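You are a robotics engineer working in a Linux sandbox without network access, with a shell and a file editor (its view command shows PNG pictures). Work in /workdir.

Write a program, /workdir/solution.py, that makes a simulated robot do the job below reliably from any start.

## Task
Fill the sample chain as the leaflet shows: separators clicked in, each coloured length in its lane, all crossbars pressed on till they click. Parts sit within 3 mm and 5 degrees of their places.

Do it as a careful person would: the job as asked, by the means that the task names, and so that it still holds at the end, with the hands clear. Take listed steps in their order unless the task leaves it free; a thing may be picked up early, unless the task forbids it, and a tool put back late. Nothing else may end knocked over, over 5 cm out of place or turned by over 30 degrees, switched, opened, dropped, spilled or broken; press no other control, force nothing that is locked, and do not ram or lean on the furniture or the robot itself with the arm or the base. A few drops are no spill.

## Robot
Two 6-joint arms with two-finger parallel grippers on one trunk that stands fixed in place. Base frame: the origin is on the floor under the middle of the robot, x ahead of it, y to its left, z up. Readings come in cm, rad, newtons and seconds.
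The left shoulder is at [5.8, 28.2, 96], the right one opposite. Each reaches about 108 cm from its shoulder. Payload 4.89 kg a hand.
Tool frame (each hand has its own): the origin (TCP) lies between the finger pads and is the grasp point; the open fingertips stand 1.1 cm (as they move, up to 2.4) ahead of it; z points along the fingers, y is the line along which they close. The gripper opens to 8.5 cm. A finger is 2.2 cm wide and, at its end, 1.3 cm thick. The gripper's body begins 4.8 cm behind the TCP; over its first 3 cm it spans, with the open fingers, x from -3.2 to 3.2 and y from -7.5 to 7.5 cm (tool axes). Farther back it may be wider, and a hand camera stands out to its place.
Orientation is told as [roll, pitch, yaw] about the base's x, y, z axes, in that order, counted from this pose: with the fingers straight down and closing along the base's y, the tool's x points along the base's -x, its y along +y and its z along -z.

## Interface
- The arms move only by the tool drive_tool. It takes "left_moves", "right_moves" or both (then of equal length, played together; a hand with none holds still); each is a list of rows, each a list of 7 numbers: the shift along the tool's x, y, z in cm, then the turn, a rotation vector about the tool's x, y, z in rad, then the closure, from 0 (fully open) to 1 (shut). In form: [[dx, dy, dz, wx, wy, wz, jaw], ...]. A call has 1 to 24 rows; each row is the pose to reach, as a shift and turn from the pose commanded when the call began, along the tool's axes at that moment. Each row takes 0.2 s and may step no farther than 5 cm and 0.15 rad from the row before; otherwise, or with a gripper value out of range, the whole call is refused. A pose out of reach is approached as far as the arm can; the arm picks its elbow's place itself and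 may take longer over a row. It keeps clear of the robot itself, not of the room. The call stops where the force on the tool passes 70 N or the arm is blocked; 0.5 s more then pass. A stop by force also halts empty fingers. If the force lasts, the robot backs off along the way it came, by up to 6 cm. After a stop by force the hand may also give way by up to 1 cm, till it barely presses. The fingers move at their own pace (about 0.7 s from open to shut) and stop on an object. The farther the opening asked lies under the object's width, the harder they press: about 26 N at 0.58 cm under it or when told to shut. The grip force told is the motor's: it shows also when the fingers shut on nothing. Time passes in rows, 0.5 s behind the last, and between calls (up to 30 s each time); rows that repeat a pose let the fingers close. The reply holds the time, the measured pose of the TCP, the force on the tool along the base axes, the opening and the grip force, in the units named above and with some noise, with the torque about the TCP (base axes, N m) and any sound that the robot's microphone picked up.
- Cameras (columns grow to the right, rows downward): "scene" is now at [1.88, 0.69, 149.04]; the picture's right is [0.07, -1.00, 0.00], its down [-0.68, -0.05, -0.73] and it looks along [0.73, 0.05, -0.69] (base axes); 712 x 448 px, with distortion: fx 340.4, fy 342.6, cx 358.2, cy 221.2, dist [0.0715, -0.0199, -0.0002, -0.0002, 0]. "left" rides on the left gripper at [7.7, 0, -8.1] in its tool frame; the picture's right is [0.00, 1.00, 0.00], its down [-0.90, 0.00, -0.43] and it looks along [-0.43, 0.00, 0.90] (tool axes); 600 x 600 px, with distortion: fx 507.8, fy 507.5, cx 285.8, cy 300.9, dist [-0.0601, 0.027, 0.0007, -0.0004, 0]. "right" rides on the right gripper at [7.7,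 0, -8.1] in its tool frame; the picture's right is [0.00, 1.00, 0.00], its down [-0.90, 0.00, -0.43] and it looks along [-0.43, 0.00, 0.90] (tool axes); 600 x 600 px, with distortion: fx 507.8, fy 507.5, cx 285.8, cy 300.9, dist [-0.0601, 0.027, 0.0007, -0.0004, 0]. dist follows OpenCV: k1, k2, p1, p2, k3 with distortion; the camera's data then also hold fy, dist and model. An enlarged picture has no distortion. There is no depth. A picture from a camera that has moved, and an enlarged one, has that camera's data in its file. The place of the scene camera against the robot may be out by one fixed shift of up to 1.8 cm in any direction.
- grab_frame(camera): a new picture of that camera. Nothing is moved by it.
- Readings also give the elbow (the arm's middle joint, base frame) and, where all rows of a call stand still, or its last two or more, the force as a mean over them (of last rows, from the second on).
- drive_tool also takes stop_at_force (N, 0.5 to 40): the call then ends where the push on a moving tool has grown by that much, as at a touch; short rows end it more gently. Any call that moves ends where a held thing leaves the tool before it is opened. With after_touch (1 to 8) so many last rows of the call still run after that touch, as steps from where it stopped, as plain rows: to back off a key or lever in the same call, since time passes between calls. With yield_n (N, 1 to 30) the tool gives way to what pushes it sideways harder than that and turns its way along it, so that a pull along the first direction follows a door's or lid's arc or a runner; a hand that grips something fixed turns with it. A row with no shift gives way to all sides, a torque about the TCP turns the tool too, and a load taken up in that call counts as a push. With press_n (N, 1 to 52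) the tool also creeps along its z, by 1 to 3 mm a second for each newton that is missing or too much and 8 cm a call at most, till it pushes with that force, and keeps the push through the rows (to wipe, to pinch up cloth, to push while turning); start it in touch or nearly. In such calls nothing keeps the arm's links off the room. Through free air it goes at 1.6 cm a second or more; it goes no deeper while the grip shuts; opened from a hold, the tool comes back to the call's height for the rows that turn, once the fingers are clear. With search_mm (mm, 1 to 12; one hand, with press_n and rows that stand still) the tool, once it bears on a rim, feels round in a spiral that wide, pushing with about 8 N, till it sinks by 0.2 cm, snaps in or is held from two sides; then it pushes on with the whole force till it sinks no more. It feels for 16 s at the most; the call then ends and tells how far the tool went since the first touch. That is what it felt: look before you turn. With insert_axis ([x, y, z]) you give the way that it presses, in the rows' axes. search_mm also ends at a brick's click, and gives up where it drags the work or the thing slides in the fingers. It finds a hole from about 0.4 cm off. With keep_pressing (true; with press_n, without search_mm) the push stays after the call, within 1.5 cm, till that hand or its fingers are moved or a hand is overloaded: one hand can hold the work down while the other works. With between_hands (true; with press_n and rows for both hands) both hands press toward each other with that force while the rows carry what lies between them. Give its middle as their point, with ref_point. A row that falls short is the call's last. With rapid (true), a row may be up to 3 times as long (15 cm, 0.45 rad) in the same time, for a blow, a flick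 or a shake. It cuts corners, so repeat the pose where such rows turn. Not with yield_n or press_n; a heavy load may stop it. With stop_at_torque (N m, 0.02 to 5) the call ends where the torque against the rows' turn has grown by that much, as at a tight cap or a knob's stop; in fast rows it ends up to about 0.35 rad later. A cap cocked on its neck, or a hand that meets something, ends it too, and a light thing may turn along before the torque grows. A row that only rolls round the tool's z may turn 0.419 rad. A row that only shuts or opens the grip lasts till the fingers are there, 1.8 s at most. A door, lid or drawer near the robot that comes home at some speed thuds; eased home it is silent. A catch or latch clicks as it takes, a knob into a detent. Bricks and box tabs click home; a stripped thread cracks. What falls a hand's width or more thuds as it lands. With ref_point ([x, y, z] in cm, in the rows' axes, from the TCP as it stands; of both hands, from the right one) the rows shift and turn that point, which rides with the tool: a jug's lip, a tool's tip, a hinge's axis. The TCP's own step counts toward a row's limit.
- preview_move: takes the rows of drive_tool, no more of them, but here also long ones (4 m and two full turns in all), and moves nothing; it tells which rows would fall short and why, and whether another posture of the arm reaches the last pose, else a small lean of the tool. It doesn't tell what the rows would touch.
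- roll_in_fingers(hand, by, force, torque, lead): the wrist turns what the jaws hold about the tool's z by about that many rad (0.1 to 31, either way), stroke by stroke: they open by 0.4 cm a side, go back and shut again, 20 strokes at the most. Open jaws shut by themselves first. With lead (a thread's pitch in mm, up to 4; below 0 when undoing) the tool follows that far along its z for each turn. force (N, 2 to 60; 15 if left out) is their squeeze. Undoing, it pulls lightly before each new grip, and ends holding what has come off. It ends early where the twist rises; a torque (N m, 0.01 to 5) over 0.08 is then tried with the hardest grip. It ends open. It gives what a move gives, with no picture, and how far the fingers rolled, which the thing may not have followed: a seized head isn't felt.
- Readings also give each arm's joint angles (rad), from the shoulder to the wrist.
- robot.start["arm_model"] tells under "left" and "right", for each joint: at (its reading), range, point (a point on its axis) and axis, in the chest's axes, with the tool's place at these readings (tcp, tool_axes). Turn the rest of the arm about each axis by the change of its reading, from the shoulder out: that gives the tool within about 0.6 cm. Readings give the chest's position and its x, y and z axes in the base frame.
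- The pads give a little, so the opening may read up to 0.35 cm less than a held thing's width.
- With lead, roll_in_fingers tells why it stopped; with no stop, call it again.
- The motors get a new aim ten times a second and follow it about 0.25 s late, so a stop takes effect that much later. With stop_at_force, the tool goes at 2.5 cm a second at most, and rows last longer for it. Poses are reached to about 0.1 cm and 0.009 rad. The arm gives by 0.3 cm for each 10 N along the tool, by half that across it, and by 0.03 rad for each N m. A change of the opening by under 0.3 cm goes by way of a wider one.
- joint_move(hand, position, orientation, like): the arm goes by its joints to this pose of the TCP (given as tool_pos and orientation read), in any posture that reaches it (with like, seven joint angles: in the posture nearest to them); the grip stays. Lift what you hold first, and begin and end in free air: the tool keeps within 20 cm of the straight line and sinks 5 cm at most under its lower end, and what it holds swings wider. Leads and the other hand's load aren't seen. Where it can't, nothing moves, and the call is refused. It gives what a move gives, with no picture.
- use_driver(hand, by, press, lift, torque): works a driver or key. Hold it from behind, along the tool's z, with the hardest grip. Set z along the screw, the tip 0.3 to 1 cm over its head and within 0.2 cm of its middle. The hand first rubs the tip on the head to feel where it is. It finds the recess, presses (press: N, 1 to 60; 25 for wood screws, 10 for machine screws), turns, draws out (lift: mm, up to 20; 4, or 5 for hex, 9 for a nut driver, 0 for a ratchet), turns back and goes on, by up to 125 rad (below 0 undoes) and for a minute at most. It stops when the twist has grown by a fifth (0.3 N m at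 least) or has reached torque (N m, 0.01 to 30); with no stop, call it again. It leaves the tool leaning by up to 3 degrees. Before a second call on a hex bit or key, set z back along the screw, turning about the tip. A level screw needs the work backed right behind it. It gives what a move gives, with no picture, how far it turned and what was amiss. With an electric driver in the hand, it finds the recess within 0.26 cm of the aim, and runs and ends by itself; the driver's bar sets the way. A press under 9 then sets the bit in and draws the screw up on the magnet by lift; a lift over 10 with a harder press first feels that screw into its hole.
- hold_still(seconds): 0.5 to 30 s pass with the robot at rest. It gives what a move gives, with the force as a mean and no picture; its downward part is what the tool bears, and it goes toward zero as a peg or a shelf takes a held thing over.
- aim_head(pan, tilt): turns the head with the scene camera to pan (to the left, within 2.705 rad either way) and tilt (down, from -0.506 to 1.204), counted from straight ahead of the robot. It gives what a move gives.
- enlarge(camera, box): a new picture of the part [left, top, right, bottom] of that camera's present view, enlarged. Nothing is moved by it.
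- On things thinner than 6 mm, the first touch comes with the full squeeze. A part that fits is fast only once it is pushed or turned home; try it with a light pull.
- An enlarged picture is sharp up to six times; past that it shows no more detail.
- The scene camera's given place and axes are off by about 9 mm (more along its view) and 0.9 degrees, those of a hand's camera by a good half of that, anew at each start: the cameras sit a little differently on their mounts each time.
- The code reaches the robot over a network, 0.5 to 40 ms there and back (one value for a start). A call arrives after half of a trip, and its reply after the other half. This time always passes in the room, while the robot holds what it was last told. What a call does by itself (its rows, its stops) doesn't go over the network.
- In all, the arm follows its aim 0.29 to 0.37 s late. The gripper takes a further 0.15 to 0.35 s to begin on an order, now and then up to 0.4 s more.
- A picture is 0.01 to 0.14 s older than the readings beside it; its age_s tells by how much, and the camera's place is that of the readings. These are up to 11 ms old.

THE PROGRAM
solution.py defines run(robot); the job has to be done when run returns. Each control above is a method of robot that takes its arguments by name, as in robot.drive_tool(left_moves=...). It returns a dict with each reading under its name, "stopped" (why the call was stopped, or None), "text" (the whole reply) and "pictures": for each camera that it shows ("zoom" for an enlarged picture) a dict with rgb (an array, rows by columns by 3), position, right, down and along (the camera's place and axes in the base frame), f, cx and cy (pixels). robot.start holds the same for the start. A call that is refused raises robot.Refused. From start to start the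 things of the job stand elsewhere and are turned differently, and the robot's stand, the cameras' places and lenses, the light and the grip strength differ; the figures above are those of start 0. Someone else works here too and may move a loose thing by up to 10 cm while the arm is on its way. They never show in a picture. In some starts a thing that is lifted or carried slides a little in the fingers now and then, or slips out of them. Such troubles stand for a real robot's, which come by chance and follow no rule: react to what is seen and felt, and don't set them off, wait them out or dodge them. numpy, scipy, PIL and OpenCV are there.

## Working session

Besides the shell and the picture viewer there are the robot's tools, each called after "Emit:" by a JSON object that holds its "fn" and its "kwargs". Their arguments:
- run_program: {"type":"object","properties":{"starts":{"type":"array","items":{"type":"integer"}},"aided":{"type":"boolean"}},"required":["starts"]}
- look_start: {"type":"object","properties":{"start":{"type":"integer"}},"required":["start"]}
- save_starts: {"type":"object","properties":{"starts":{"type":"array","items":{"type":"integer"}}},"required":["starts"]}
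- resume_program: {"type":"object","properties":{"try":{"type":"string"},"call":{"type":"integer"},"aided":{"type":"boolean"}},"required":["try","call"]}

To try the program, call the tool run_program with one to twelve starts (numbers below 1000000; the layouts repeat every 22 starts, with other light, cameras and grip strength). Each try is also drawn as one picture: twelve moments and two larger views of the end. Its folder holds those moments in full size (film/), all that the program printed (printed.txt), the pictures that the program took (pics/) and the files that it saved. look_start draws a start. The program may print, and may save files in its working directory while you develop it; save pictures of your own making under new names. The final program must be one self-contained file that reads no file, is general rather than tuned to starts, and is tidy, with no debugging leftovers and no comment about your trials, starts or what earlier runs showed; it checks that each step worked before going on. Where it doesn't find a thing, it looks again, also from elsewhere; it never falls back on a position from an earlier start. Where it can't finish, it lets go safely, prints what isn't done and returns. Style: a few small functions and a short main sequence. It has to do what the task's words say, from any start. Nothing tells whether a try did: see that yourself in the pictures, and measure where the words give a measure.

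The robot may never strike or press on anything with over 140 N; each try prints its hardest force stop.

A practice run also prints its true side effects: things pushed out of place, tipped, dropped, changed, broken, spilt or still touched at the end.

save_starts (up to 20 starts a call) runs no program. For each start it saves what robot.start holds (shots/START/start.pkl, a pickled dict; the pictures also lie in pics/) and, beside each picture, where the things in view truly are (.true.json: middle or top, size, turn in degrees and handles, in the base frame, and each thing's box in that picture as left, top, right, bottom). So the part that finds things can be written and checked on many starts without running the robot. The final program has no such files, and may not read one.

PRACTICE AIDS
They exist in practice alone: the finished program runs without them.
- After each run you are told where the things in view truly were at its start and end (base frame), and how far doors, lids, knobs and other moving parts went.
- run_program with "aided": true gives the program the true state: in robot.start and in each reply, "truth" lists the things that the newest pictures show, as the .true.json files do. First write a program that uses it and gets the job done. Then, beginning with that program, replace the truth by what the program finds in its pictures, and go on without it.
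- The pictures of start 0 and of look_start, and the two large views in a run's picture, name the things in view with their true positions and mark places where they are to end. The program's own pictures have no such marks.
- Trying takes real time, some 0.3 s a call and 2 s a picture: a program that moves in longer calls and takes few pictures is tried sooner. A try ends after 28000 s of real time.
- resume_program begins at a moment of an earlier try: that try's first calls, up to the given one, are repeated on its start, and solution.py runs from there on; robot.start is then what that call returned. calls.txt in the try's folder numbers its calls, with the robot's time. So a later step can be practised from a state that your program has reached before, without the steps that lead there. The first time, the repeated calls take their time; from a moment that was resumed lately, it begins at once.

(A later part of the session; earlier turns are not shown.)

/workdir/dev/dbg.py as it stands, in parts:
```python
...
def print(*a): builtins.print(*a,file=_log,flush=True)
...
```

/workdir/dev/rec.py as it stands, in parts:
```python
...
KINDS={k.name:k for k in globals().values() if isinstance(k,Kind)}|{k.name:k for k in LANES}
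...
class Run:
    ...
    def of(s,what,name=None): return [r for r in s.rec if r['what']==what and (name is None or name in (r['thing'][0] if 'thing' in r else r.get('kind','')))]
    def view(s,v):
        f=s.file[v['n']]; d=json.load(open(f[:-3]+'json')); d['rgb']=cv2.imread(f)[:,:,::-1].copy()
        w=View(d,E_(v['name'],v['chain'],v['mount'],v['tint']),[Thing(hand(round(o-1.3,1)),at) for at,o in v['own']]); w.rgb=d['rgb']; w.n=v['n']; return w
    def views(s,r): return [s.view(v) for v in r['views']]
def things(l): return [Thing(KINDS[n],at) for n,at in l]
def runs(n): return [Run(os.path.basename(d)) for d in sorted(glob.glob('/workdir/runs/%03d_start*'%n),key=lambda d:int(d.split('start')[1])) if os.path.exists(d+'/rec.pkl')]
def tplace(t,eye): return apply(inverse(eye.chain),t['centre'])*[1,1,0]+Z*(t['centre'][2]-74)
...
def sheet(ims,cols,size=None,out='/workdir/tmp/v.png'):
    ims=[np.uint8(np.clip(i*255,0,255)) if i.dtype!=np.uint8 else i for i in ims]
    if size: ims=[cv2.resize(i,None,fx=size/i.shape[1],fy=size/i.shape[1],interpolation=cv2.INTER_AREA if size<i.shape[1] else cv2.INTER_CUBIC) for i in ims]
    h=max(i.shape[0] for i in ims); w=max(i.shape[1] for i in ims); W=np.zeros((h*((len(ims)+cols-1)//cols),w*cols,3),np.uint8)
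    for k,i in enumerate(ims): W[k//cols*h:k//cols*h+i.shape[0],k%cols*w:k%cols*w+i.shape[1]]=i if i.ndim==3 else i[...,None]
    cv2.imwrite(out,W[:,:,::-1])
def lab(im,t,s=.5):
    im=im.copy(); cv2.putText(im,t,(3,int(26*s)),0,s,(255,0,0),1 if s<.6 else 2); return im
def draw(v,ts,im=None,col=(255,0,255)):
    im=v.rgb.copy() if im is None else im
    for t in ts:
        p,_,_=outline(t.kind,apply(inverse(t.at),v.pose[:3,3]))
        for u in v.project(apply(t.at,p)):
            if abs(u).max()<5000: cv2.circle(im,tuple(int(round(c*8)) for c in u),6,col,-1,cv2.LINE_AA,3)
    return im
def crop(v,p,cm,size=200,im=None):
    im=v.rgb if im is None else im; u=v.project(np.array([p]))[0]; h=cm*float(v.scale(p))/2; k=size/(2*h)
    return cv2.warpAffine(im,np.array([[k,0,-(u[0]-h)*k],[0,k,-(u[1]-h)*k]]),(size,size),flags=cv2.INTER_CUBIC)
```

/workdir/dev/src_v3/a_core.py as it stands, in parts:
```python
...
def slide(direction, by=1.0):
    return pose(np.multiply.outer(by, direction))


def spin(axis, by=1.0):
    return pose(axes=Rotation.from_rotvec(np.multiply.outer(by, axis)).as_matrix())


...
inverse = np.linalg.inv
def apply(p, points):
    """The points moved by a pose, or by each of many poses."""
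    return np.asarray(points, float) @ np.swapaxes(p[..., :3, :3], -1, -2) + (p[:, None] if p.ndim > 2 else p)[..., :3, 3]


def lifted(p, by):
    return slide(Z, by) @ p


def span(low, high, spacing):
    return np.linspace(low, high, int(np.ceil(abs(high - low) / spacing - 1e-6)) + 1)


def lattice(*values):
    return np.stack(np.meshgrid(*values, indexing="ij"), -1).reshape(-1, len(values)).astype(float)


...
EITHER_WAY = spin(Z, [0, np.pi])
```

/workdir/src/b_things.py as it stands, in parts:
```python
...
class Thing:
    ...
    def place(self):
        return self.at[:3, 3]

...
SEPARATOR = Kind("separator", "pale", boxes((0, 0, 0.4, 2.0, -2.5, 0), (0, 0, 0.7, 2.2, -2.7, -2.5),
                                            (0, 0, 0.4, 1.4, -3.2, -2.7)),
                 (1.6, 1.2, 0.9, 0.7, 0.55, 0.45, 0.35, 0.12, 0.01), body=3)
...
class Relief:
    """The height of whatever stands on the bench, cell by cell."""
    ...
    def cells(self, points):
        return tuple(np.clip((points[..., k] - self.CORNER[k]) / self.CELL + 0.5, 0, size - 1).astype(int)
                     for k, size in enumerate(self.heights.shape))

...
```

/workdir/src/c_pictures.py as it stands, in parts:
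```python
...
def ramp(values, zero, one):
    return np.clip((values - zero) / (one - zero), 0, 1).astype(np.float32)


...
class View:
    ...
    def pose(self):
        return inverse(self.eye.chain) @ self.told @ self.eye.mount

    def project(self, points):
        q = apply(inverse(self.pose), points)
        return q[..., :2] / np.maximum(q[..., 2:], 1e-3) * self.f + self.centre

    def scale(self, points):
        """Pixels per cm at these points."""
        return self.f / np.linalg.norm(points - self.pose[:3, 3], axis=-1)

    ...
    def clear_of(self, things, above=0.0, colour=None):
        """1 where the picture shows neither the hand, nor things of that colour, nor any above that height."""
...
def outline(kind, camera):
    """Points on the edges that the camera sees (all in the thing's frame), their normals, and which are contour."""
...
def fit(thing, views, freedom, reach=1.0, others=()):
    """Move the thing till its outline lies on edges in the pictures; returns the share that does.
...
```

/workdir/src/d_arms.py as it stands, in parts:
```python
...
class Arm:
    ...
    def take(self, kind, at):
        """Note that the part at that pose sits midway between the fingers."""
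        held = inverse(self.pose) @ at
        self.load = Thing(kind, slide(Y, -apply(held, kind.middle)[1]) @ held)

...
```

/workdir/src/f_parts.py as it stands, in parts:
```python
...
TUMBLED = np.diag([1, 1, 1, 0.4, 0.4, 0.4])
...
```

```bash
cd /workdir; cat dev/e13.py | head -70; cat tmp/t1.py; cat dev/fake.py; cat tmp/ed.py
```

```text
# ---- experiment: hand probes, forced separator drops, then the whole job
RNG=np.random.default_rng()
def probes(bench):
    if any(in_chain(t) for t in bench.loose if t.kind.depths): return
    arm=bench.use(bench.arms[RNG.integers(2)]); floor=Relief([Thing(Kind('f','dark',CHAIN.shape[2:]),np.eye(4)),FIXED[1]]); full=Relief(bench.others())
    for k in range(9):
        w=float(RNG.choice([2.0,3.4])); arm.opening=w
        if k<6:
            base=min(spin(Z,[np.pi/2,-np.pi/2])@FINGERS_DOWN,key=lambda t:arm.strain(slide([0,8.4,5])@t)); tilt=-float(RNG.choice([0,0.12,0.25])); x=-5+w/2+1.3+RNG.uniform(0.3,3.0)
        else:
            base=spin(Z,float(RNG.choice([0,np.pi])))@FINGERS_DOWN; tilt=-RNG.uniform(0.2,0.6); x=-5+1.1+RNG.uniform(1.2,3.5)
        tool=slide([x,8.4,5])@spin(Y,tilt)@base@slide(Z,-fingertip(w))
        if not np.isfinite(arm.strain(tool)): continue
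        pts=hand(w).points; low=lifted(tool,0.1-floor.gap(apply(tool,pts),0.1)); top=lifted(tool,1.3-full.gap(apply(tool,pts),0.1))
        arm.go(top); arm.move(top,pace=1.0,stop_at_force=4); s=arm.move(low,pace=0.15,stop_at_force=2); P=arm.pose
        e=apply(inverse(P),np.array([[-5,8.4,5.0]]))[0]
        print('PROBE %s w %.1f tilt %.2f stop %d modelgap %.2f floorgap %.2f edge x %.2f y-w/2 %.2f tip-z %.2f'%('ab'[k>=6],w,tilt,bool(s),full.gap(apply(P,pts),0),floor.gap(apply(P,pts),0),e[0],abs(e[1])-w/2,fingertip(w)-e[2]))
        arm.rise()
_click=click_in; DROPPED=set()
def click_in(bench,arm,seat):
    if arm.load.kind is SEPARATOR and id(seat) not in DROPPED and len(DROPPED)<5:
        DROPPED.add(id(seat))
        _,goal=placing(arm,arm.load.at,SEPARATOR,seat@EITHER_WAY,Relief(bench.others()),-0.2)
        u=float(np.clip(RNG.uniform(-0.15,1.0),0,1))
        if u>0: arm.go(arm.between(arm.pose,arm.raised(goal@inverse(arm.load.at)),u))
        print(' #%d forced drop u %.2f at'%(_S['n'],u),(arm.pose@arm.load.at)[:3,3]); arm.load=None; arm.set_fingers(3.4); _S['maxfail']=_S.get('maxfail',6)+1
        raise Failed('forced drop')
    return _click(bench,arm,seat)
def seeded(bench,near):
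    arm=bench.nearest(near); top=bench.from_above([near*[1,1,0]],30); eye=top[0].eye
    known=[t for t in bench.others() if t.kind is SEPARATOR]
    def lost():
        T=[(apply(inverse(eye.chain),t['centre'])*[1,1,0]+Z*(t['centre'][2]-74),t) for t in _S['robot'].truth if t['name']=='separator']
        return [(c,t) for c,t in T if all(np.linalg.norm(apply(k.at,-1.6*Z)-c)>0.7 for k in known)]
    _S['rec'].append(dict(what='search',n=_S['n'],near=near,views=[_vrec(v) for v in top],others=_trec(bench.others()),truth=_S['robot'].truth))
    L=lost()
    if not L: bench.overview([-14,36],(-40,40)); L=lost()
    for c,t in L[:bench.missing(SEPARATOR)]:
        print(' #%d LOST at'%_S['n'],c,t['yaw'],t['tilt'],'from',near)
        G=[slide(c)@spin(Z,np.radians(t['yaw']+90+f))@spin(Y,np.radians(t['tilt']))@slide(Z,1.6) for f in (0,180,90,270)]
        th=Thing(SEPARATOR,G[0]); bench.inspect(th)
        R=[measure_separator(g,bench.views,bench.others()) for g in G]; print('   seeds',['%.2f'%r[0] for r in R])
        s,at=max(R,key=lambda r:r[0]); th.at=at; th.measured=True; print('   best %.2f'%s,ps(at),_truth(th,bench.views[0].eye))
        _S['rec'].append(dict(what='lost',n=_S['n'],thing=('separator',at),support=s,views=[_vrec(v) for v in bench.views],others=_trec(bench.others()),truth=_S['robot'].truth))
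        bench.loose.append(th)
_stock=Bench.take_stock
def _st(bench,near=None):
    _stock(bench,near)
    if near is not None and bench.missing(SEPARATOR)>0: seeded(bench,near)
    if near is None: probes(bench)
Bench.take_stock=_st
import os,resource; print('host',os.uname().nodename,os.cpu_count(),os.getcwd())
exec(open('/workdir/dev/fake.py').read())
import resource
def state_bench(run,k):
    st=[r for r in pickle.load(open(f'/workdir/runs/{run}/rec.pkl','rb')) if r['what']=='state'][k]
    b=fake(st['cal']['left'][0]); b.loose,b.seated=([Thing(KINDS[n],at,True) for n,at in st[k]] for k in('loose','seated'))
    for t in b.seated: t.at=min((s for k,s in SEATS if k is t.kind),key=lambda s:abs(s-t.at).sum())
    return b
LOG=[]
def pick(bench,thing,plan):
    print('  PICK',plan.arm.name,thing.kind.name,ps(thing.at),'cost %.2f open %.1f'%(plan.cost,plan.opening),'toolz',plan.tool[:3,2],'held',plan.held[:3,3],'->',ps(plan.goal))
    bench.loose.remove(thing); plan.arm.load=Thing(thing.kind,plan.held); return plan.arm
def put_down(bench,arm,goal): bench.loose.append(Thing(arm.load.kind,goal,True))
def click_in(bench,arm,seat): bench.seated.append(Thing(arm.load.kind,seat))
def lay(bench,arm,goal): bench.loose.append(Thing(arm.load.kind,LANES[arm.load.kind].copy(),True))
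def hand_over(bench,arm,offer): return arm
def drag(bench,thing,plan):
    print('  DRAG',plan.arm.name,thing.kind.name,ps(thing.at),'tool',ps(plan.tool),'by',plan.goal[:3,3]-plan.tool[:3,3]); bench.tried.append(plan.tool[:3,3])
    if thing.kind is BAR and on_edge(thing): thing.at=levelled(thing.at)@slide(Z,-.6)@spin(X,np.pi)
    thing.at=slide(plan.goal[:3,3]-plan.tool[:3,3])@thing.at; thing.at=rested(thing,Relief(bench.others(thing)))
def play(b,n=40):
    for k in range(n):
        if not b.empty_seats(): print('DONE'); return
        t=time.time()
        try: advance(b)
        except Failed as e: print('FAILED',e); return
        if time.time()-t>2: print('     %.1fs'%(time.time()-t))
if __name__=='__main__':
  for run in sys.argv[1:]:
    print('==',run); t=time.time(); play(state_bench(run,0)); print('total %.0fs rss %.0f'%(time.time()-t,resource.getrusage(0).ru_maxrss/1e3))
import pickle,glob,sys,types,time
exec(compile(''.join(open(f).read() for f in sorted(glob.glob('/workdir/src/*.py'))),'src','exec'))
np.set_printoptions(precision=2, suppress=True, linewidth=190)
def ps(at):
    return '(%.1f %.1f %.1f | yaw %.0f xz %.2f yz %.2f zz %.2f)'%(*at[:3,3],np.degrees(np.arctan2(at[1,0],at[0,0])),at[2,0],at[2,1],at[2,2])
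KINDS={k.name:k for k in(*LANES,STAND,TRAY,RACK,BAR,SEPARATOR,CHAIN,PLATE,BACKDROP)}
def fake(chain):
    st=pickle.load(open('/workdir/shots/0/start.pkl','rb'))
    b=Bench(types.SimpleNamespace(start=st))
    for a in b.arms: a.eye.chain=chain
    return b
def from_truth(run):
    log,cal=pickle.load(open(f'/workdir/runs/{run}/views.pkl','rb'))
    b=fake(cal['left'][0]); T=next(d for tag,d,cam in log if tag=='truth')
    for t in T:
        c=apply(inverse(cal['left'][0]),t['centre']); c[2]=t['centre'][2]-74; y=np.radians(t['yaw']); n=t['name']
        k={'crossbar':BAR,'separator':SEPARATOR,'separator stand':STAND,'crossbar stand':TRAY,'cable rest':RACK}.get(n) or next((k for k in LANES if k.colour in n and 'sample' in n),None)
        if k is None: continue
        at=slide(c)@spin(Z,y+(0 if k.round or k is RACK else np.pi/2))
        if k is BAR and t['tilt']>40: at=at@spin(X,np.radians(t['tilt']))
        mid=np.array([k.shape[:,0].min(0),k.shape[:,1].max(0)]).mean(0)
        b.loose.append(Thing(k,at@slide(-mid)))
    return b
def sub(path, old, new, count=1):
    path='/workdir/'+path
    s=open(path).read()
    assert old in s, (path, old)
    open(path,'w').write(s.replace(old,new,count))
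def between(path, a, b, new):
    path='/workdir/'+path
    s=open(path).read(); i=s.index(a); j=s.index(b,i) if b else len(s)
    open(path,'w').write(s[:i]+new+s[j:])
```

```bash
cd /workdir
cat > tmp/s1.py <<'E'
exec(open('/workdir/dev/rec.py').read())
ims=[];seen=[]
for R in runs(18):
    for r in R.of('search'):
        vs=R.views(r); eye=vs[0].eye; known=[t for t in things(r['others']) if t.kind is SEPARATOR]
        L=[(tplace(t,eye),t) for t in r['truth'] if t['name']=='separator']
        L=[(c,t) for c,t in L if all(np.linalg.norm(apply(k.at,-1.6*Z)-c)>0.7 for k in known)]
        for c,t in L:
            if any(n==R.name and np.linalg.norm(c-p)<0.3 for n,p in seen): continue
            seen.append((R.name,c))
            v=max(vs[1:],key=lambda v:-np.linalg.norm(v.project(c[None])[0]-np.array(v.grey.shape[::-1])/2))
            print(R.name,r['n'],c,t['tilt'],'px/cm',vs[0].scale(c),v.scale(c),vs[0].grey.shape,v.grey.shape)
            ims+=[lab(crop(vs[0],c,8,150),R.name[9:]+' %d'%r['n'],.4),crop(v,c,8,150)]
sheet(ims,10)
E
python3 tmp/s1.py
```

```text
018_start1 157 [ 9.02 17.86  0.8 ] 67 px/cm 13.936509718417836 10.815550992801208 (600, 600) (449, 712)
018_start1 203 [-0.   -3.14  2.2 ] 96 px/cm 19.380911284495856 11.664247297334281 (600, 600) (449, 712)
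018_start1 274 [1.99 8.26 1.6 ] 94 px/cm 15.385399380509602 11.480999941535122 (600, 600) (449, 712)
018_start1 321 [0.22 8.46 1.3 ] 94 px/cm 15.049817438474772 11.594361929353127 (600, 600) (449, 712)
018_start4 236 [ 9.44 24.41  0.3 ] 94 px/cm 14.94876136830221 10.288546398296106 (600, 600) (449, 712)
018_start4 290 [-4.76 24.04  1.6 ] 51 px/cm 14.501809214456147 11.336782347102359 (600, 600) (449, 712)
018_start4 335 [-2.59 -5.66  3.  ] 14 px/cm 16.09389268466491 12.039875555217087 (600, 600) (449, 712)
018_start6 188 [ 2.8  -5.99  1.9 ] 94 px/cm 16.501316140293135 11.408375303238904 (600, 600) (449, 712)
018_start6 251 [0.18 3.4  2.6 ] 180 px/cm 17.809942843873728 11.740126405692648 (600, 600) (449, 712)
018_start7 168 [ 4.4  18.36  2.  ] 90 px/cm 14.209504955001245 10.81423516239644 (600, 600) (449, 712)
018_start7 236 [-5.73 35.84  0.7 ] 108 px/cm 13.267971541070017 9.618197273268816 (600, 600) (449, 712)
018_start7 236 [10.93 -0.53  1.1 ] 92 px/cm 11.769132996923895 10.711623462136787 (600, 600) (449, 712)
018_start7 289 [ 1.29 25.66  0.6 ] 79 px/cm 13.948706712015504 9.59983938356521 (600, 600) (449, 712)
018_start7 362 [-0.18  6.15  1.8 ] 90 px/cm 16.588301771629546 11.45547225867515 (600, 600) (449, 712)
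018_start7 389 [2.32 9.46 1.7 ] 76 px/cm 15.220074991896087 11.184432720583747 (600, 600) (449, 712)
018_start7 415 [2.72 9.26 1.6 ] 77 px/cm 15.650786188806478 11.154007524332286 (600, 600) (449, 712)
018_start7 545 [ 2.81 14.66  1.3 ] 94 px/cm 14.706485527638302 10.984826758102527 (600, 600) (449, 712)
018_start9 171 [ -0.08 -13.51   1.6 ] 78 px/cm 14.801587810248114 11.730305868155066 (600, 600) (449, 712)
018_start9 207 [19.63 -9.73  0.3 ] 94 px/cm 14.425754484224523 10.19193669599128 (600, 600) (449, 712)
018_start9 254 [1.17 0.9  3.2 ] 0 px/cm 16.383912939417467 11.703347878317475 (600, 600) (449, 712)
018_start9 298 [ 0.91 -8.5   1.5 ] 80 px/cm 17.194421957888114 11.651479432338164 (600, 600) (449, 712)
018_start16 193 [ 4.08 37.41  0.7 ] 108 px/cm 15.130184332590341 10.544661301120271 (600, 600) (449, 712)
018_start16 193 [ 0.26 35.43  1.3 ] 109 px/cm 15.533859613049415 10.89383388812122 (600, 600) (449, 712)
018_start16 235 [-5.41 23.77  1.6 ] 180 px/cm 17.88649085696056 11.66563210849969 (600, 600) (449, 712)
018_start16 279 [-3.73 -4.06  1.7 ] 108 px/cm 17.992534690343298 11.92660940442742 (600, 600) (449, 712)
018_start16 578 [-3.74 -4.66  1.8 ] 98 px/cm 18.0937305743382 11.932877028212866 (600, 600) (449, 712)
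018_start19 230 [ 0.32 17.16  2.6 ] 0 px/cm 18.462872349077724 11.380167832543352 (600, 600) (449, 712)
```

View /workdir/tmp/v.png

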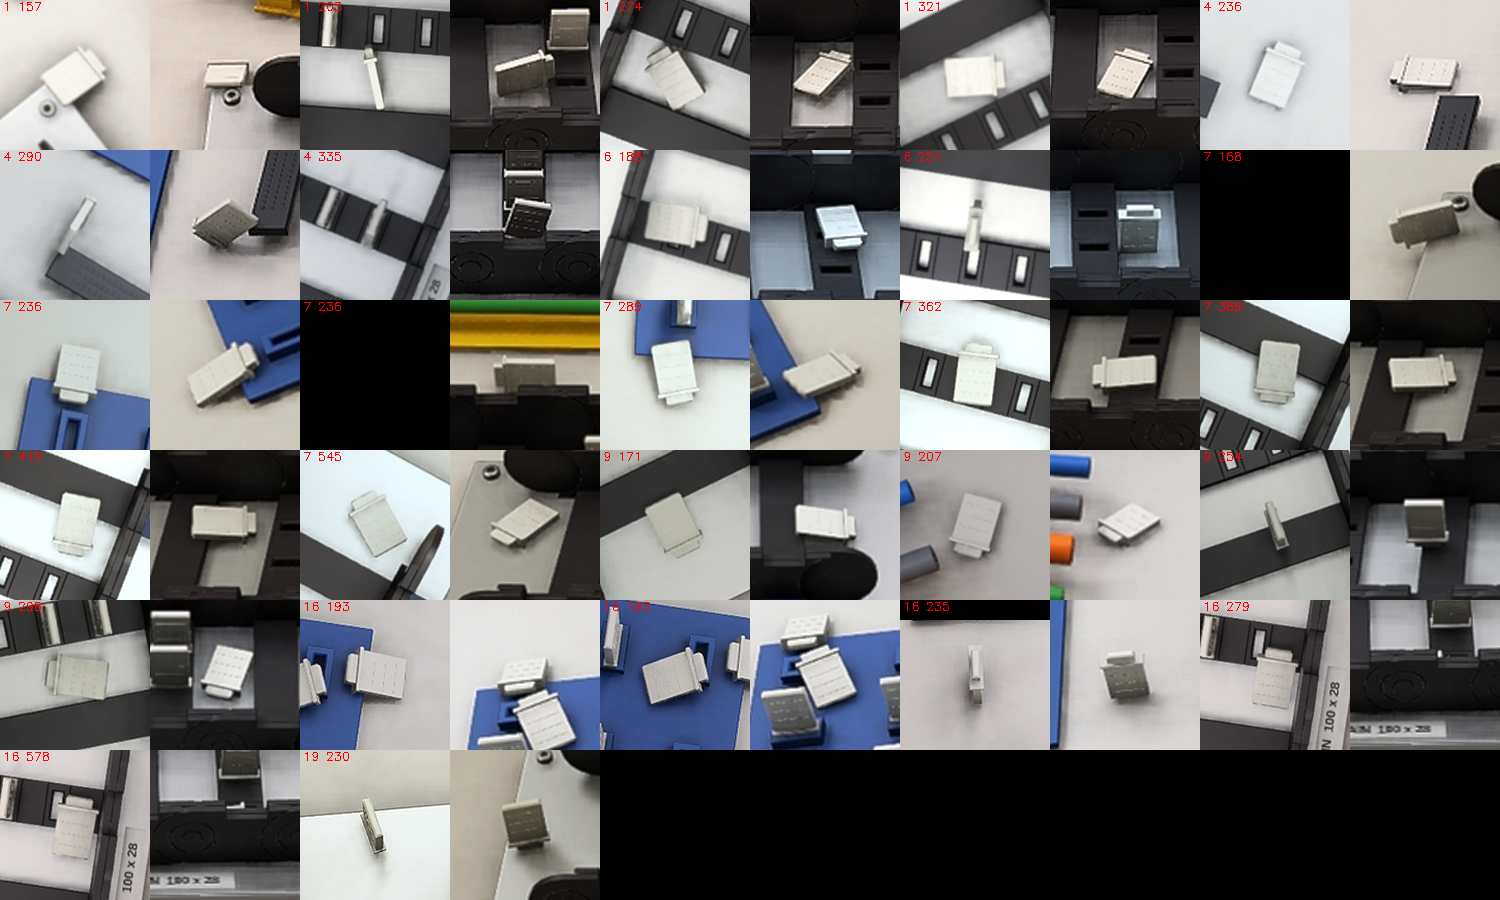

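```bash
cd /workdir; cat > tmp/f1.py <<'E'
exec(open('/workdir/dev/rec.py').read())
cv2.setNumThreads(1)
P=dict(lo=0.008,hi=0.03,tol=0.16,prior=8,cell=0.25)
def edge_maps(view, mask, tolerance):
    """For each of eight directions: how clear an edge with that normal the picture has near each pixel."""
    grey = view.colours.mean(2)
    du, dv = (cv2.Sobel(grey, -1, *order, scale=1 / 8) for order in ((1, 0), (0, 1)))
    strength, angle = ramp(np.hypot(du, dv), P['lo'], P['hi']) * mask, np.arctan2(dv, du)
    disc = cv2.getStructuringElement(cv2.MORPH_ELLIPSE, (2 * round(tolerance) + 1,) * 2)
    return np.array([cv2.blur(cv2.dilate(strength * np.cos(angle - k * np.pi / 8) ** 8, disc), (3, 3)) for k in range(8)])
def attitudes():
    ways=[(spin(Y,1.64),24),(np.eye(4),12),(spin(Y,np.pi),12),(spin(X,np.pi/2),24)]
    out=[]
    for w,n in ways:
        for k in range(n):
            a=spin(Z,k*np.pi/12)@w@slide(-SEPARATOR.middle); out.append(lifted(a,-apply(a,SEPARATOR.points)[:,2].min()))
    return np.array(out)
ATT=attitudes()
def spot(views,others,area):
    relief=Relief(others); ground=cv2.blur(np.minimum(relief.heights,1.7),(21,21))
    masks=[v.clear_of(others,2.2) for v in views]
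    maps=[edge_maps(v,m,P['tol']*float(v.scale(np.r_[np.mean(area,axis=1),0]))) for v,m in zip(views,masks)]
    found=[]
    for corner in lattice(*(np.arange(a,b,6) for a,b in area),[0]):
        places=corner+lattice(*[np.arange(0,6,P['cell'])]*2,[0]); places[:,2]=ground[relief.cells(places)]; mid=places.mean(0)
        hit,seen=np.zeros((2,len(ATT),len(places)),np.float32)
        for v,m,e in zip(views,masks,maps):
            uv=v.project(places); size=np.array(m.shape[::-1])
            if not ((uv>0)&(uv<size)).all(1).any(): continue
            m=m.copy(); m[[0,-1]]=0; m[:,[0,-1]]=0
            for k,a in enumerate(ATT):
                at=slide(mid)@a; pts,nrm,con=outline(SEPARATOR,apply(inverse(at),v.pose[:3,3])); pts,nrm=pts[con][::2],nrm[con][::2]
                p,q=v.project(apply(at,pts)),v.project(apply(at,pts+0.1*nrm)); b=np.rint(np.arctan2(*(q-p).T[::-1])*8/np.pi).astype(int)%8
                u,w=np.moveaxis(np.clip(np.rint(uv[:,None]+p-v.project(mid)),0,size-1).astype(int),2,0)
                hit[k]+=(e[b,w,u]*m[w,u]).sum(1); seen[k]+=m[w,u].sum(1)
        score=hit/(seen+P['prior'])
        for k,i in enumerate(score.argmax(1)): found.append((score[k,i],slide(places[i])@ATT[k],k))
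    return sorted(found,key=lambda f:-f[0])
def cases(what):
    seen=[]
    for R in runs(18):
        for r in R.of(what):
            vs=R.views(r); eye=vs[0].eye; O=things(r['others']); known=[t for t in O if t.kind is SEPARATOR]
            L=[(tplace(t,eye),t) for t in r['truth'] if t['name']=='separator']
            L=[(c,t) for c,t in L if all(np.linalg.norm(apply(k.at,-1.6*Z)-c)>0.7 for k in known)]
            if not L: continue
            if what=='lost': L=[min(L,key=lambda p:np.linalg.norm(p[0]-apply(r['thing'][1],-1.6*Z)))]
            if all(any(n==R.name and np.linalg.norm(c-p)<0.3 for n,p in seen) for c,t in L): continue
            seen+=[(R.name,c) for c,t in L]
            yield R,r,vs,O,L
if __name__=='__main__':
  for R,r,vs,O,L in cases('search'):
    t0=time.time(); F=spot(vs,O,[(r['near'][0]-12,r['near'][0]+12),(r['near'][1]-18,r['near'][1]+18)])
    D=[]
    for s,at,k in F:
        c=apply(at,SEPARATOR.middle)
        if all(np.linalg.norm((c-d[1])[:2])>2.5 for d in D): D.append((s,c,k))
        if len(D)>8: break
    rank=[next((i for i,d in enumerate(D) if np.linalg.norm((d[1]-c)[:2])<1.5),99) for c,t in L]
    print(R.name[4:],r['n'],'rank',rank,'true %s'%[round(float(D[i][0]),2) if i<99 else None for i in rank],'tilt',L[0][1]['tilt'],L[0][0],'false',[(round(float(d[0]),2),d[1].round(0).tolist(),d[2]) for i,d in enumerate(D) if i not in rank][:2],'%.1fs'%(time.time()-t0))
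E
python3 tmp/f1.py
```

```text
start1 157 rank [0] true [0.8] tilt 67 [ 9.02 17.86  0.8 ] false [(0.77, [-1.0, 5.0, 2.0], 6), (0.77, [7.0, 11.0, 2.0], 6)] 22.7s
start1 203 rank [3] true [0.8] tilt 96 [-0.   -3.14  2.2 ] false [(0.85, [1.0, 6.0, 2.0], 12), (0.83, [-1.0, -6.0, 2.0], 12)] 12.9s
start1 274 rank [6] true [0.76] tilt 94 [1.99 8.26 1.6 ] false [(0.82, [8.0, 18.0, 1.0], 0), (0.79, [1.0, 6.0, 2.0], 12)] 12.4s
start1 321 rank [0] true [0.8] tilt 94 [0.22 8.46 1.3 ] false [(0.77, [-6.0, 3.0, 3.0], 36), (0.77, [-7.0, 13.0, 1.0], 6)] 13.9s
start4 236 rank [0] true [0.85] tilt 94 [ 9.44 24.41  0.3 ] false [(0.79, [7.0, 12.0, 2.0], 18), (0.75, [-7.0, 12.0, 2.0], 55)] 16.7s
start4 290 rank [99] true [None] tilt 51 [-4.76 24.04  1.6 ] false [(0.85, [-7.0, 3.0, 3.0], 24), (0.83, [-2.0, 6.0, 2.0], 12)] 15.9s
start4 335 rank [3] true [0.79] tilt 14 [-2.59 -5.66  3.  ] false [(0.85, [-7.0, -0.0, 3.0], 36), (0.84, [-7.0, 3.0, 3.0], 36)] 12.8s
start6 188 rank [7] true [0.76] tilt 94 [ 2.8  -5.99  1.9 ] false [(0.82, [-4.0, 5.0, 2.0], 12), (0.81, [-4.0, -6.0, 2.0], 12)] 15.1s
start6 251 rank [0] true [0.86] tilt 180 [0.18 3.4  2.6 ] false [(0.83, [-4.0, -6.0, 2.0], 12), (0.82, [-6.0, 2.0, 3.0], 36)] 14.1s
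start7 168 rank [99] true [None] tilt 90 [ 4.4  18.36  2.  ] false [(0.84, [-2.0, -6.0, 2.0], 12), (0.81, [1.0, 6.0, 2.0], 12)] 12.2s
start7 236 rank [0, 99] true [0.8, None] tilt 108 [-5.73 35.84  0.7 ] false [(0.79, [1.0, 26.0, 1.0], 68), (0.79, [4.0, 28.0, 1.0], 68)] 16.0s
start7 289 rank [1] true [0.78] tilt 79 [ 1.29 25.66  0.6 ] false [(0.82, [-6.0, 36.0, 1.0], 8), (0.77, [7.0, 12.0, 2.0], 18)] 19.7s
start7 362 rank [0] true [0.86] tilt 90 [-0.18  6.15  1.8 ] false [(0.81, [-4.0, 6.0, 2.0], 12), (0.81, [-6.0, -2.0, 2.0], 0)] 15.6s
start7 389 rank [8] true [0.74] tilt 76 [2.32 9.46 1.7 ] false [(0.84, [-7.0, -3.0, 3.0], 24), (0.82, [1.0, -6.0, 2.0], 12)] 14.0s
start7 415 rank [5] true [0.76] tilt 77 [2.72 9.26 1.6 ] false [(0.79, [-1.0, -6.0, 2.0], 0), (0.77, [4.0, -6.0, 2.0], 0)] 14.4s
start7 545 rank [0] true [0.86] tilt 94 [ 2.81 14.66  1.3 ] false [(0.81, [-1.0, -5.0, 2.0], 0), (0.78, [-6.0, 3.0, 2.0], 0)] 14.6s
start9 171 rank [2] true [0.79] tilt 78 [ -0.08 -13.51   1.6 ] false [(0.83, [1.0, 6.0, 2.0], 12), (0.8, [1.0, -6.0, 2.0], 12)] 12.4s
start9 207 rank [0] true [0.86] tilt 94 [19.63 -9.73  0.3 ] false [(0.79, [1.0, -6.0, 2.0], 12), (0.77, [1.0, 6.0, 2.0], 0)] 12.2s
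start9 254 rank [1] true [0.81] tilt 0 [1.17 0.9  3.2 ] false [(0.84, [1.0, 6.0, 2.0], 12), (0.8, [-1.0, -6.0, 2.0], 12)] 15.1s
start9 298 rank [0] true [0.88] tilt 80 [ 0.91 -8.5   1.5 ] false [(0.87, [-7.0, -0.0, 3.0], 24), (0.85, [-7.0, 3.0, 3.0], 37)] 18.2s
start16 193 rank [1, 0] true [0.77, 0.84] tilt 108 [ 4.08 37.41  0.7 ] false [(0.72, [-7.0, 13.0, 2.0], 60), (0.72, [-2.0, 10.0, 3.0], 42)] 17.2s
start16 235 rank [0, 99] true [0.88, None] tilt 180 [-5.41 23.77  1.6 ] false [(0.86, [-7.0, 3.0, 3.0], 24), (0.82, [1.0, 6.0, 2.0], 12)] 14.0s
start16 279 rank [5, 99] true [0.78, None] tilt 108 [-3.73 -4.06  1.7 ] false [(0.87, [-7.0, 3.0, 3.0], 24), (0.86, [-7.0, -0.0, 3.0], 24)] 15.7s
start16 578 rank [3, 99] true [0.84, None] tilt 98 [-3.74 -4.66  1.8 ] false [(0.87, [-2.0, 6.0, 2.0], 12), (0.86, [-7.0, -3.0, 3.0], 36)] 12.8s
start19 230 rank [0] true [0.87] tilt 0 [ 0.32 17.16  2.6 ] false [(0.84, [1.0, -6.0, 2.0], 12), (0.82, [-6.0, 1.0, 3.0], 36)] 13.2s
```

```bash
cd /workdir; cat > tmp/f2.py <<'E'
exec(open('/workdir/tmp/f1.py').read().split("if __name__")[0])
def attitudes():
    ways=[(spin(Y,1.64),24),(spin(Y,1.3),24),(spin(Y,1.9),24),(np.eye(4),12),(spin(Y,np.pi),12),(spin(X,np.pi/2),24)]
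    out=[]
    for w,n in ways:
        for k in range(n):
            a=spin(Z,k*np.pi/12)@w@slide(-SEPARATOR.middle); out.append(lifted(a,-apply(a,SEPARATOR.points)[:,2].min()))
    return np.array(out)
ATT=attitudes()
def spot(views,others,near):
    places=near*[1,1,0]+lattice(span(-2,2,.2),span(-2,2,.2),[0,.5,1.0,1.6])
    hit,seen=np.zeros((2,len(ATT),len(places)),np.float32)
    for v in views:
        m=v.clear_of(others,2.2); m[[0,-1]]=0; m[:,[0,-1]]=0; e=edge_maps(v,m,P['tol']*float(v.scale(near)))
        uv=v.project(places); size=np.array(m.shape[::-1])
        for k,a in enumerate(ATT):
            at=slide(near*[1,1,0])@a; pts,nrm,con=outline(SEPARATOR,apply(inverse(at),v.pose[:3,3])); pts,nrm=pts[con][::2],nrm[con][::2]
            p,q=v.project(apply(at,pts)),v.project(apply(at,pts+0.1*nrm)); b=np.rint(np.arctan2(*(q-p).T[::-1])*8/np.pi).astype(int)%8
            u,w=np.moveaxis(np.clip(np.rint(uv[:,None]+p-v.project(near*[1,1,0])),0,size-1).astype(int),2,0)
            hit[k]+=(e[b,w,u]).sum(1); seen[k]+=m[w,u].sum(1)
    score=hit/(seen+P['prior'])
    return sorted([(score[k,i],slide(places[i])@ATT[k],k) for k,i in enumerate(score.argmax(1))],key=lambda f:-f[0])
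def same(a,b): return min(abs(apply(a,SEPARATOR.points)-apply(b@s,SEPARATOR.points)).max() for s in EITHER_WAY)
if __name__=='__main__':
  rng=np.random.default_rng(0); ims=[]
  for R,r,vs,O,L in cases('lost'):
    c,t=L[0]; t0=time.time(); F=spot(vs,O,c+rng.uniform(-.8,.8,3)); t1=time.time()
    res=[]
    for s,at,k in F[:12]:
        th=Thing(SEPARATOR,at); res.append((fit(th,vs,TUMBLED,0.4,O),th.at,s))
    i=int(np.argmax([x[0] for x in res])); s,at,sc=res[i]
    oth=[x[0] for x in res if same(x[1],at)>.5]
    print(R.name[4:],r['n'],'tilt',t['tilt'],'got %.0f'%np.degrees(np.arccos(at[2,2])),'i',i,'sc %.2f sup %.2f other %.2f seeded %.2f'%(sc,s,max(oth,default=0),r['free'][0]),'err',apply(at,SEPARATOR.middle)-c,'diff %.2f'%same(at,r['free'][1]),'%.1f %.1fs'%(t1-t0,time.time()-t1))
E
python3 tmp/f2.py > tmp/f2.out; wc -l tmp/f2.out; cut -c1-150 tmp/f2.out
```

```text
64 tmp/f2.out
start1 163 tilt 67 got 110 i 7 sc 0.72 sup 0.87 other 0.79 seeded 0.79 err [-0.58 -0.07  0.33] diff 3.62 3.9 1.7s
start1 210 tilt 96 got 92 i 0 sc 0.93 sup 0.84 other 0.62 seeded 0.79 err [0.04 0.09 0.09] diff 0.13 4.7 1.3s
start1 236 tilt 0 got 177 i 1 sc 0.88 sup 0.77 other 0.75 seeded 0.75 err [-0.02 -0.09  0.03] diff 3.27 3.9 1.6s
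start1 284 tilt 94 got 94 i 0 sc 0.87 sup 0.81 other 0.68 seeded 0.79 err [ 0.04 -0.09  0.06] diff 0.02 4.1 1.5s
start1 298 tilt 106 got 105 i 0 sc 0.94 sup 0.83 other 0.64 seeded 0.84 err [-0.06 -0.01  0.05] diff 0.13 4.0 1.4s
start1 328 tilt 94 got 93 i 1 sc 0.88 sup 0.84 other 0.65 seeded 0.82 err [ 0.   -0.06  0.05] diff 0.01 3.9 1.4s
start1 342 tilt 94 got 94 i 3 sc 0.84 sup 0.85 other 0.62 seeded 0.87 err [-0.   -0.1   0.07] diff 0.13 3.9 1.5s
start1 370 tilt 94 got 92 i 0 sc 0.95 sup 0.91 other 0.63 seeded 0.91 err [-0.04 -0.09  0.08] diff 0.04 4.2 1.3s
start1 397 tilt 94 got 94 i 2 sc 0.89 sup 0.86 other 0.57 seeded 0.86 err [-0.04 -0.03  0.08] diff 0.01 3.8 1.5s
start1 411 tilt 94 got 93 i 5 sc 0.81 sup 0.83 other 0.63 seeded 0.83 err [ 0.01 -0.02  0.08] diff 0.08 4.0 1.4s
start1 439 tilt 94 got 173 i 10 sc 7.23 sup 0.07 other 0.00 seeded 0.86 err [1.82 1.76 2.04] diff 4.15 5.0 0.9s
start1 480 tilt 94 got 95 i 2 sc 0.87 sup 0.78 other 0.67 seeded 0.80 err [ 0.02 -0.05  0.07] diff 0.11 5.5 1.7s
start1 494 tilt 94 got 94 i 3 sc 0.83 sup 0.79 other 0.71 seeded 0.78 err [ 0.01 -0.01  0.09] diff 0.18 5.0 1.3s
start1 577 tilt 94 got 93 i 1 sc 0.90 sup 0.83 other 0.68 seeded 0.81 err [-0.03 -0.05  0.09] diff 0.28 5.4 1.2s
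start4 244 tilt 94 got 94 i 11 sc 0.68 sup 0.80 other 0.59 seeded 0.82 err [0.04 0.04 0.11] diff 0.08 5.4 2.2s
start4 298 tilt 51 got 174 i 5 sc 0.74 sup 0.63 other 0.58 seeded 0.81 err [ 0.08 -0.1  -0.18] diff 3.51 5.8 2.4s
start4 342 tilt 14 got 13 i 4 sc 0.90 sup 0.75 other 0.66 seeded 0.76 err [-0.02 -0.02  0.2 ] diff 0.06 4.7 1.8s
start6 195 tilt 94 got 94 i 0 sc 0.90 sup 0.86 other 0.75 seeded 0.86 err [-0.06 -0.05  0.04] diff 0.00 5.6 1.5s
start6 258 tilt 180 got 177 i 4 sc 0.84 sup 0.84 other 0.71 seeded 0.85 err [ 0.02 -0.    0.02] diff 0.02 4.4 1.3s
start6 272 tilt 94 got 92 i 1 sc 0.91 sup 0.86 other 0.73 seeded 0.85 err [ 0.01 -0.06  0.03] diff 0.26 4.5 1.4s
start6 289 tilt 94 got 93 i 2 sc 0.89 sup 0.93 other 0.66 seeded 0.95 err [-0.06  0.03  0.14] diff 0.02 4.0 1.4s
start6 309 tilt 94 got 93 i 3 sc 0.87 sup 0.94 other 0.62 seeded 0.94 err [-0.11  0.07  0.12] diff 0.18 4.4 1.7s
start6 326 tilt 94 got 93 i 9 sc 0.82 sup 0.81 other 0.36 seeded 0.80 err [ 0.01 -0.05  0.1 ] diff 0.18 3.7 1.0s
start6 342 tilt 94 got 93 i 2 sc 0.92 sup 0.95 other 0.72 seeded 0.93 err [-0.05 -0.02  0.11] diff 0.05 4.0 1.2s
start6 373 tilt 94 got 93 i 0 sc 0.96 sup 0.85 other 0.72 seeded 0.85 err [ 0.07 -0.02  0.08] diff 0.02 4.2 1.0s
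start6 387 tilt 94 got 93 i 0 sc 0.93 sup 0.86 other 0.65 seeded 0.87 err [ 0.05 -0.01  0.05] diff 0.01 3.7 1.1s
start6 432 tilt 94 got 88 i 2 sc 1.02 sup 0.90 other 0.88 seeded 0.88 err [-0.81 -0.03  0.33] diff 3.92 3.7 1.1s
start6 449 tilt 94 got 93 i 9 sc 0.77 sup 0.86 other 0.59 seeded 0.80 err [ 0.06 -0.05  0.06] diff 0.05 4.1 1.3s
start6 531 tilt 94 got 89 i 4 sc 0.89 sup 0.82 other 0.58 seeded 0.81 err [-0.   -0.03  0.17] diff 0.32 3.6 1.1s
start6 547 tilt 94 got 93 i 2 sc 0.89 sup 0.92 other 0.74 seeded 0.92 err [-0.05  0.01  0.13] diff 0.16 3.8 1.2s
start7 176 tilt 90 got 93 i 0 sc 0.88 sup 0.83 other 0.76 seeded 0.80 err [-0.06  0.14  0.01] diff 0.01 4.0 1.2s
start7 244 tilt 108 got 106 i 0 sc 0.94 sup 0.98 other 0.59 seeded 0.98 err [ 0.   -0.01 -0.03] diff 0.07 3.8 1.2s
start7 252 tilt 92 got 93 i 9 sc 0.72 sup 0.82 other 0.61 seeded 0.82 err [-0.03  0.1   0.06] diff 0.02 3.9 1.5s
start7 297 tilt 79 got 79 i 6 sc 0.80 sup 0.82 other 0.66 seeded 0.84 err [-0.08  0.02  0.1 ] diff 0.14 3.8 1.3s
start7 343 tilt 0 got 1 i 1 sc 0.87 sup 0.70 other 0.62 seeded 0.71 err [0.01 0.05 0.09] diff 0.06 3.9 2.2s
start7 370 tilt 90 got 88 i 1 sc 0.89 sup 0.86 other 0.79 seeded 0.85 err [0.   0.08 0.13] diff 0.03 3.8 1.3s
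start7 397 tilt 76 got 74 i 0 sc 0.92 sup 0.82 other 0.78 seeded 0.81 err [-0.03  0.09  0.1 ] diff 0.02 3.9 1.3s
start7 423 tilt 77 got 76 i 0 sc 0.92 sup 0.81 other 0.80 seeded 0.81 err [-0.01  0.02  0.12] diff 0.02 4.8 1.2s
start7 437 tilt 90 got 89 i 4 sc 0.82 sup 0.89 other 0.85 seeded 0.88 err [-0.04  0.02  0.11] diff 0.05 3.8 1.2s
start7 459 tilt 94 got 94 i 1 sc 0.89 sup 0.86 other 0.56 seeded 0.86 err [-0.02 -0.01  0.1 ] diff 0.04 5.9 2.3s
start7 487 tilt 0 got 1 i 2 sc 0.90 sup 0.79 other 0.69 seeded 0.79 err [-0.07  0.07  0.07] diff 0.11 4.9 1.9s
start7 525 tilt 0 got 0 i 2 sc 0.84 sup 0.76 other 0.71 seeded 0.76 err [-0.05  0.03  0.1 ] diff 0.02 4.8 2.2s
start7 553 tilt 94 got 94 i 2 sc 0.90 sup 0.79 other 0.66 seeded 0.79 err [-0.07  0.11  0.07] diff 0.00 4.8 1.3s
start7 575 tilt 94 got 95 i 2 sc 0.84 sup 0.83 other 0.58 seeded 0.84 err [-0.08 -0.02  0.11] diff 0.07 5.8 2.6s
start9 181 tilt 78 got 75 i 1 sc 0.88 sup 0.83 other 0.75 seeded 0.82 err [-0.07  0.06  0.11] diff 0.21 6.1 2.3s
start9 214 tilt 94 got 92 i 8 sc 0.78 sup 0.87 other 0.61 seeded 0.87 err [-0.12  0.07 -0.  ] diff 0.07 6.1 2.5s
start9 262 tilt 0 got 0 i 2 sc 0.88 sup 0.77 other 0.70 seeded 0.77 err [ 0.02 -0.01  0.11] diff 0.00 4.6 1.4s
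start9 305 tilt 80 got 2 i 4 sc 1.10 sup 0.81 other 0.46 seeded 0.80 err [-0.85  2.86  1.28] diff 3.52 5.4 1.5s
start9 319 tilt 94 got 1 i 2 sc 2.15 sup 0.75 other 0.18 seeded 0.87 err [0.66 2.84 1.76] diff 3.69 5.7 1.6s
start9 380 tilt 94 got 96 i 9 sc 0.88 sup 0.87 other 0.74 seeded 0.87 err [ 0.02 -0.04  0.07] diff 0.01 6.3 1.9s
start9 394 tilt 94 got 95 i 6 sc 0.92 sup 0.87 other 0.62 seeded 0.87 err [ 0.   -0.07  0.11] diff 0.01 4.9 1.8s
start9 422 tilt 94 got 96 i 10 sc 0.91 sup 0.88 other 0.80 seeded 0.90 err [ 0.05 -0.03  0.15] diff 0.13 5.2 1.4s
start9 435 tilt 94 got 95 i 7 sc 0.90 sup 0.88 other 0.52 seeded 0.88 err [ 0.08 -0.02  0.12] diff 0.08 4.1 1.6s
start9 462 tilt 94 got 95 i 10 sc 0.93 sup 0.81 other 0.64 seeded 0.83 err [ 0.05 -0.01  0.11] diff 0.11 5.0 1.7s
start9 506 tilt 94 got 5 i 3 sc 1.67 sup 0.70 other 0.57 seeded 0.76 err [0.04 2.55 1.68] diff 3.62 4.9 1.3s
start9 552 tilt 94 got 94 i 11 sc 2.08 sup 0.49 other 0.40 seeded 0.86 err [-2.11  0.28  0.48] diff 4.20 4.2 0.9s
start9 566 tilt 94 got 101 i 5 sc 1.59 sup 0.96 other 0.63 seeded 0.92 err [0.05 0.   0.29] diff 0.19 3.9 1.1s
start16 201 tilt 108 got 108 i 0 sc 0.94 sup 1.00 other 0.55 seeded 1.00 err [ 0.   -0.02  0.07] diff 0.01 3.9 1.4s
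start16 243 tilt 180 got 174 i 2 sc 0.89 sup 0.82 other 0.62 seeded 0.81 err [-0.    0.14  0.22] diff 0.03 3.8 1.6s
start16 286 tilt 108 got 107 i 6 sc 0.98 sup 0.91 other 0.79 seeded 0.91 err [0.04 0.04 0.07] diff 0.05 3.8 0.9s
start16 370 tilt 103 got 103 i 10 sc 1.06 sup 0.98 other 0.76 seeded 0.96 err [0.06 0.03 0.04] diff 0.12 5.8 1.3s
start16 560 tilt 94 got 94 i 5 sc 1.06 sup 0.93 other 0.60 seeded 0.92 err [ 0.09 -0.1   0.08] diff 0.03 5.0 0.9s
start16 585 tilt 98 got 4 i 3 sc 1.68 sup 0.61 other 0.46 seeded 0.87 err [-2.07 -1.56  0.32] diff 4.09 4.1 0.8s
start19 238 tilt 0 got 1 i 8 sc 0.83 sup 0.73 other 0.65 seeded 0.74 err [-0.09 -0.07  0.06] diff 0.04 5.0 2.4s
```

```bash
cd /workdir; cat > tmp/f3.py <<'E'
exec(open('/workdir/tmp/f2.py').read().split("def spot")[0])
def same(a,b): return min(abs(apply(a,SEPARATOR.points)-apply(b@s,SEPARATOR.points)).max() for s in EITHER_WAY)
def edge_maps(view, tolerance):
    grey = view.colours.mean(2)
    du, dv = (cv2.Sobel(grey, -1, *order, scale=1 / 8) for order in ((1, 0), (0, 1)))
    size, angle = np.hypot(du, dv), np.arctan2(dv, du)
    strength = ramp(size, P['lo'], P['hi'])
    if P['nms']: strength*=ramp(size/(cv2.dilate(size,np.ones((3,3)))+1e-6),0.7,0.9)
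    disc = cv2.getStructuringElement(cv2.MORPH_ELLIPSE, (2 * round(tolerance) + 1,) * 2)
    return np.array([cv2.blur(cv2.dilate(strength * np.cos(angle - k * np.pi / 8) ** P['pw'], disc), (P['bl'],)*2) for k in range(8)])
def spot(views,others,near):
    near=near*[1,1,0]; places=near+lattice(span(-1.8,1.8,.2),span(-1.8,1.8,.2),[0,.5,1.0,1.6])
    score=np.zeros((len(ATT),len(places)),np.float32); R=Relief(others)
    for v in views:
        m=v.clear_of(others,2.2); m[[0,-1]]=0; m[:,[0,-1]]=0; e=(edge_maps(v,P['tol']*float(v.scale(near)))-P['bias'])*m
        uv=v.project(places)-v.project(near); h,w=m.shape; off=np.rint(uv).astype(int)@[1,w]
        for k,a in enumerate(ATT):
            at=slide(near)@a; pts,nrm,con=outline(SEPARATOR,apply(inverse(at),v.pose[:3,3]))
            if P['con']: pts,nrm=pts[con],nrm[con]
            pts,nrm=pts[::2],nrm[::2]
            p,q=v.project(apply(at,pts)),v.project(apply(at,pts+0.1*nrm)); b=np.rint(np.arctan2(*(q-p).T[::-1])*8/np.pi).astype(int)%8
            score[k]+=e.take(off[:,None]+np.rint(p).astype(int)@[1,w]+b*h*w,mode='clip').sum(1)
    return sorted([(score[k,i],slide(places[i])@ATT[k],k) for k,i in enumerate(score.argmax(1))],key=lambda f:-f[0])
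def load():
    C=[]
    for R,r,vs,O,L in cases('lost'):
        if sum(c[0]==R.name and c[4][1]['tilt']==94==L[0][1]['tilt'] for c in C)>=4: continue
        for v in vs: v.rgb=None
        C.append((R.name,r,vs,O,L[0]))
    return C
if __name__=='__main__':
  C=load(); print(len(C))
  base=dict(lo=.008,hi=.03,tol=.12,nms=1,pw=8,bl=3,bias=.5,con=1)
  for var in eval(sys.argv[1]):
    P.update(base); P.update(var); rng=np.random.default_rng(0); ranks=[]; t0=time.time()
    for name,r,vs,O,(c,t) in C:
        F=spot(vs,O,c+rng.uniform(-.8,.8,3)); ranks.append(next((i for i,f in enumerate(F) if same(f[1],r['free'][1])<1.0),99))
    print(var,'top1 %d top5 %d top12 %d'%tuple((np.array(ranks)<k).sum() for k in(1,5,12)),[(C[i][0][9:],C[i][1]['n'],k) for i,k in enumerate(ranks) if k>=5],'%.1fs'%((time.time()-t0)/len(C)),flush=True)
E
(python3 tmp/f3.py "[{},dict(nms=0),dict(con=0)]" > tmp/a.out &  python3 tmp/f3.py "[dict(lo=.004,hi=.015),dict(tol=.2),dict(bias=.35)]" > tmp/b.out; wait); cat tmp/a.out tmp/b.out
```

```text
44
{} top1 41 top5 43 top12 43 [('4', 298, 99)] 1.6s
{'nms': 0} top1 42 top5 43 top12 43 [('4', 298, 99)] 1.7s
{'con': 0} top1 42 top5 43 top12 43 [('4', 298, 99)] 2.1s
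44
{'lo': 0.004, 'hi': 0.015} top1 41 top5 43 top12 43 [('4', 298, 99)] 1.6s
{'tol': 0.2} top1 40 top5 43 top12 43 [('4', 298, 99)] 1.9s
{'bias': 0.35} top1 41 top5 43 top12 43 [('4', 298, 99)] 1.9s
```

```bash
cd /workdir; cat > tmp/s2.py <<'E'
exec(open('/workdir/dev/rec.py').read())
ims=[]
for R in runs(18):
    k=0
    for r in R.of('pick'):
        if r['result'][0]<0.55 and k<2:
            k+=1; v=R.views(r)[0]; t=Thing(KINDS[r['thing'][0]],r['thing'][1]); m=v.clear_of(things(r['others']),t.place[2]+.3)
            im=draw(v,[t],np.uint8(v.rgb*(0.6+0.4*m[...,None]))); ims.append(lab(crop(v,t.place,14,300,im),'%s %d %.2f'%(R.name[9:],r['n'],r['result'][0])))
    print(R.name,[round(r['result'][0],2) for r in R.of('pick')])
sheet(ims,5)
E
python3 tmp/s2.py
```

```text
018_start1 [0.7, 0.68, 0.68, 0.77, 0.73, 0.71, 0.65]
018_start3 [0.69, 0.69, 0.66, 0.72, 0.7, 0.7, 0.85, 0.96, 1.0, 0.98, 0.89, 0.98, 0.7, 0.53, 0.9]
018_start4 [0.94, 0.71, 0.72, 0.69, 0.66, 0.72, 0.0, 0.0, 0.0, 0.0, 0.0, 0.0, 0.0]
018_start6 [0.88, 0.62, 0.76, 0.75, 0.75, 0.7]
018_start7 [0.95, 0.71, 0.74, 0.78, 0.76, 0.73, 0.79, 0.77, 0.75, 0.74, 0.9, 0.72, 0.87, 0.8, 0.79, 0.89, 0.76, 0.84, 0.8, 0.68, 0.2, 0.13, 0.13, 0.13, 0.13]
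018_start8 [0.68, 0.72, 0.71, 0.73, 0.7, 0.69, 0.56, 0.99, 0.9, 1.0, 0.93, 0.89, 0.94, 0.98, 0.67]
018_start9 [0.71, 0.71, 0.65, 0.74, 0.71, 0.76, 0.79]
018_start14 [0.86, 0.75, 0.72, 0.8, 0.76, 0.69, 0.82, 0.99, 1.0, 0.42, 1.0, 1.0, 1.0, 0.9, 1.0, 0.92, 0.95]
018_start16 [0.79, 0.77, 0.73, 0.74, 0.78, 0.68]
018_start18 [0.91, 0.73, 0.73, 0.72, 0.77, 0.8, 0.7, 0.85, 1.0, 1.0, 0.99, 1.0, 0.93, 0.87, 0.95, 0.86]
018_start19 [0.7, 0.7, 0.75, 0.7, 0.72, 0.73, 0.69, 0.65, 0.81, 1.0, 1.0, 0.99, 0.97, 0.96, 0.88, 0.96, 0.96]
```

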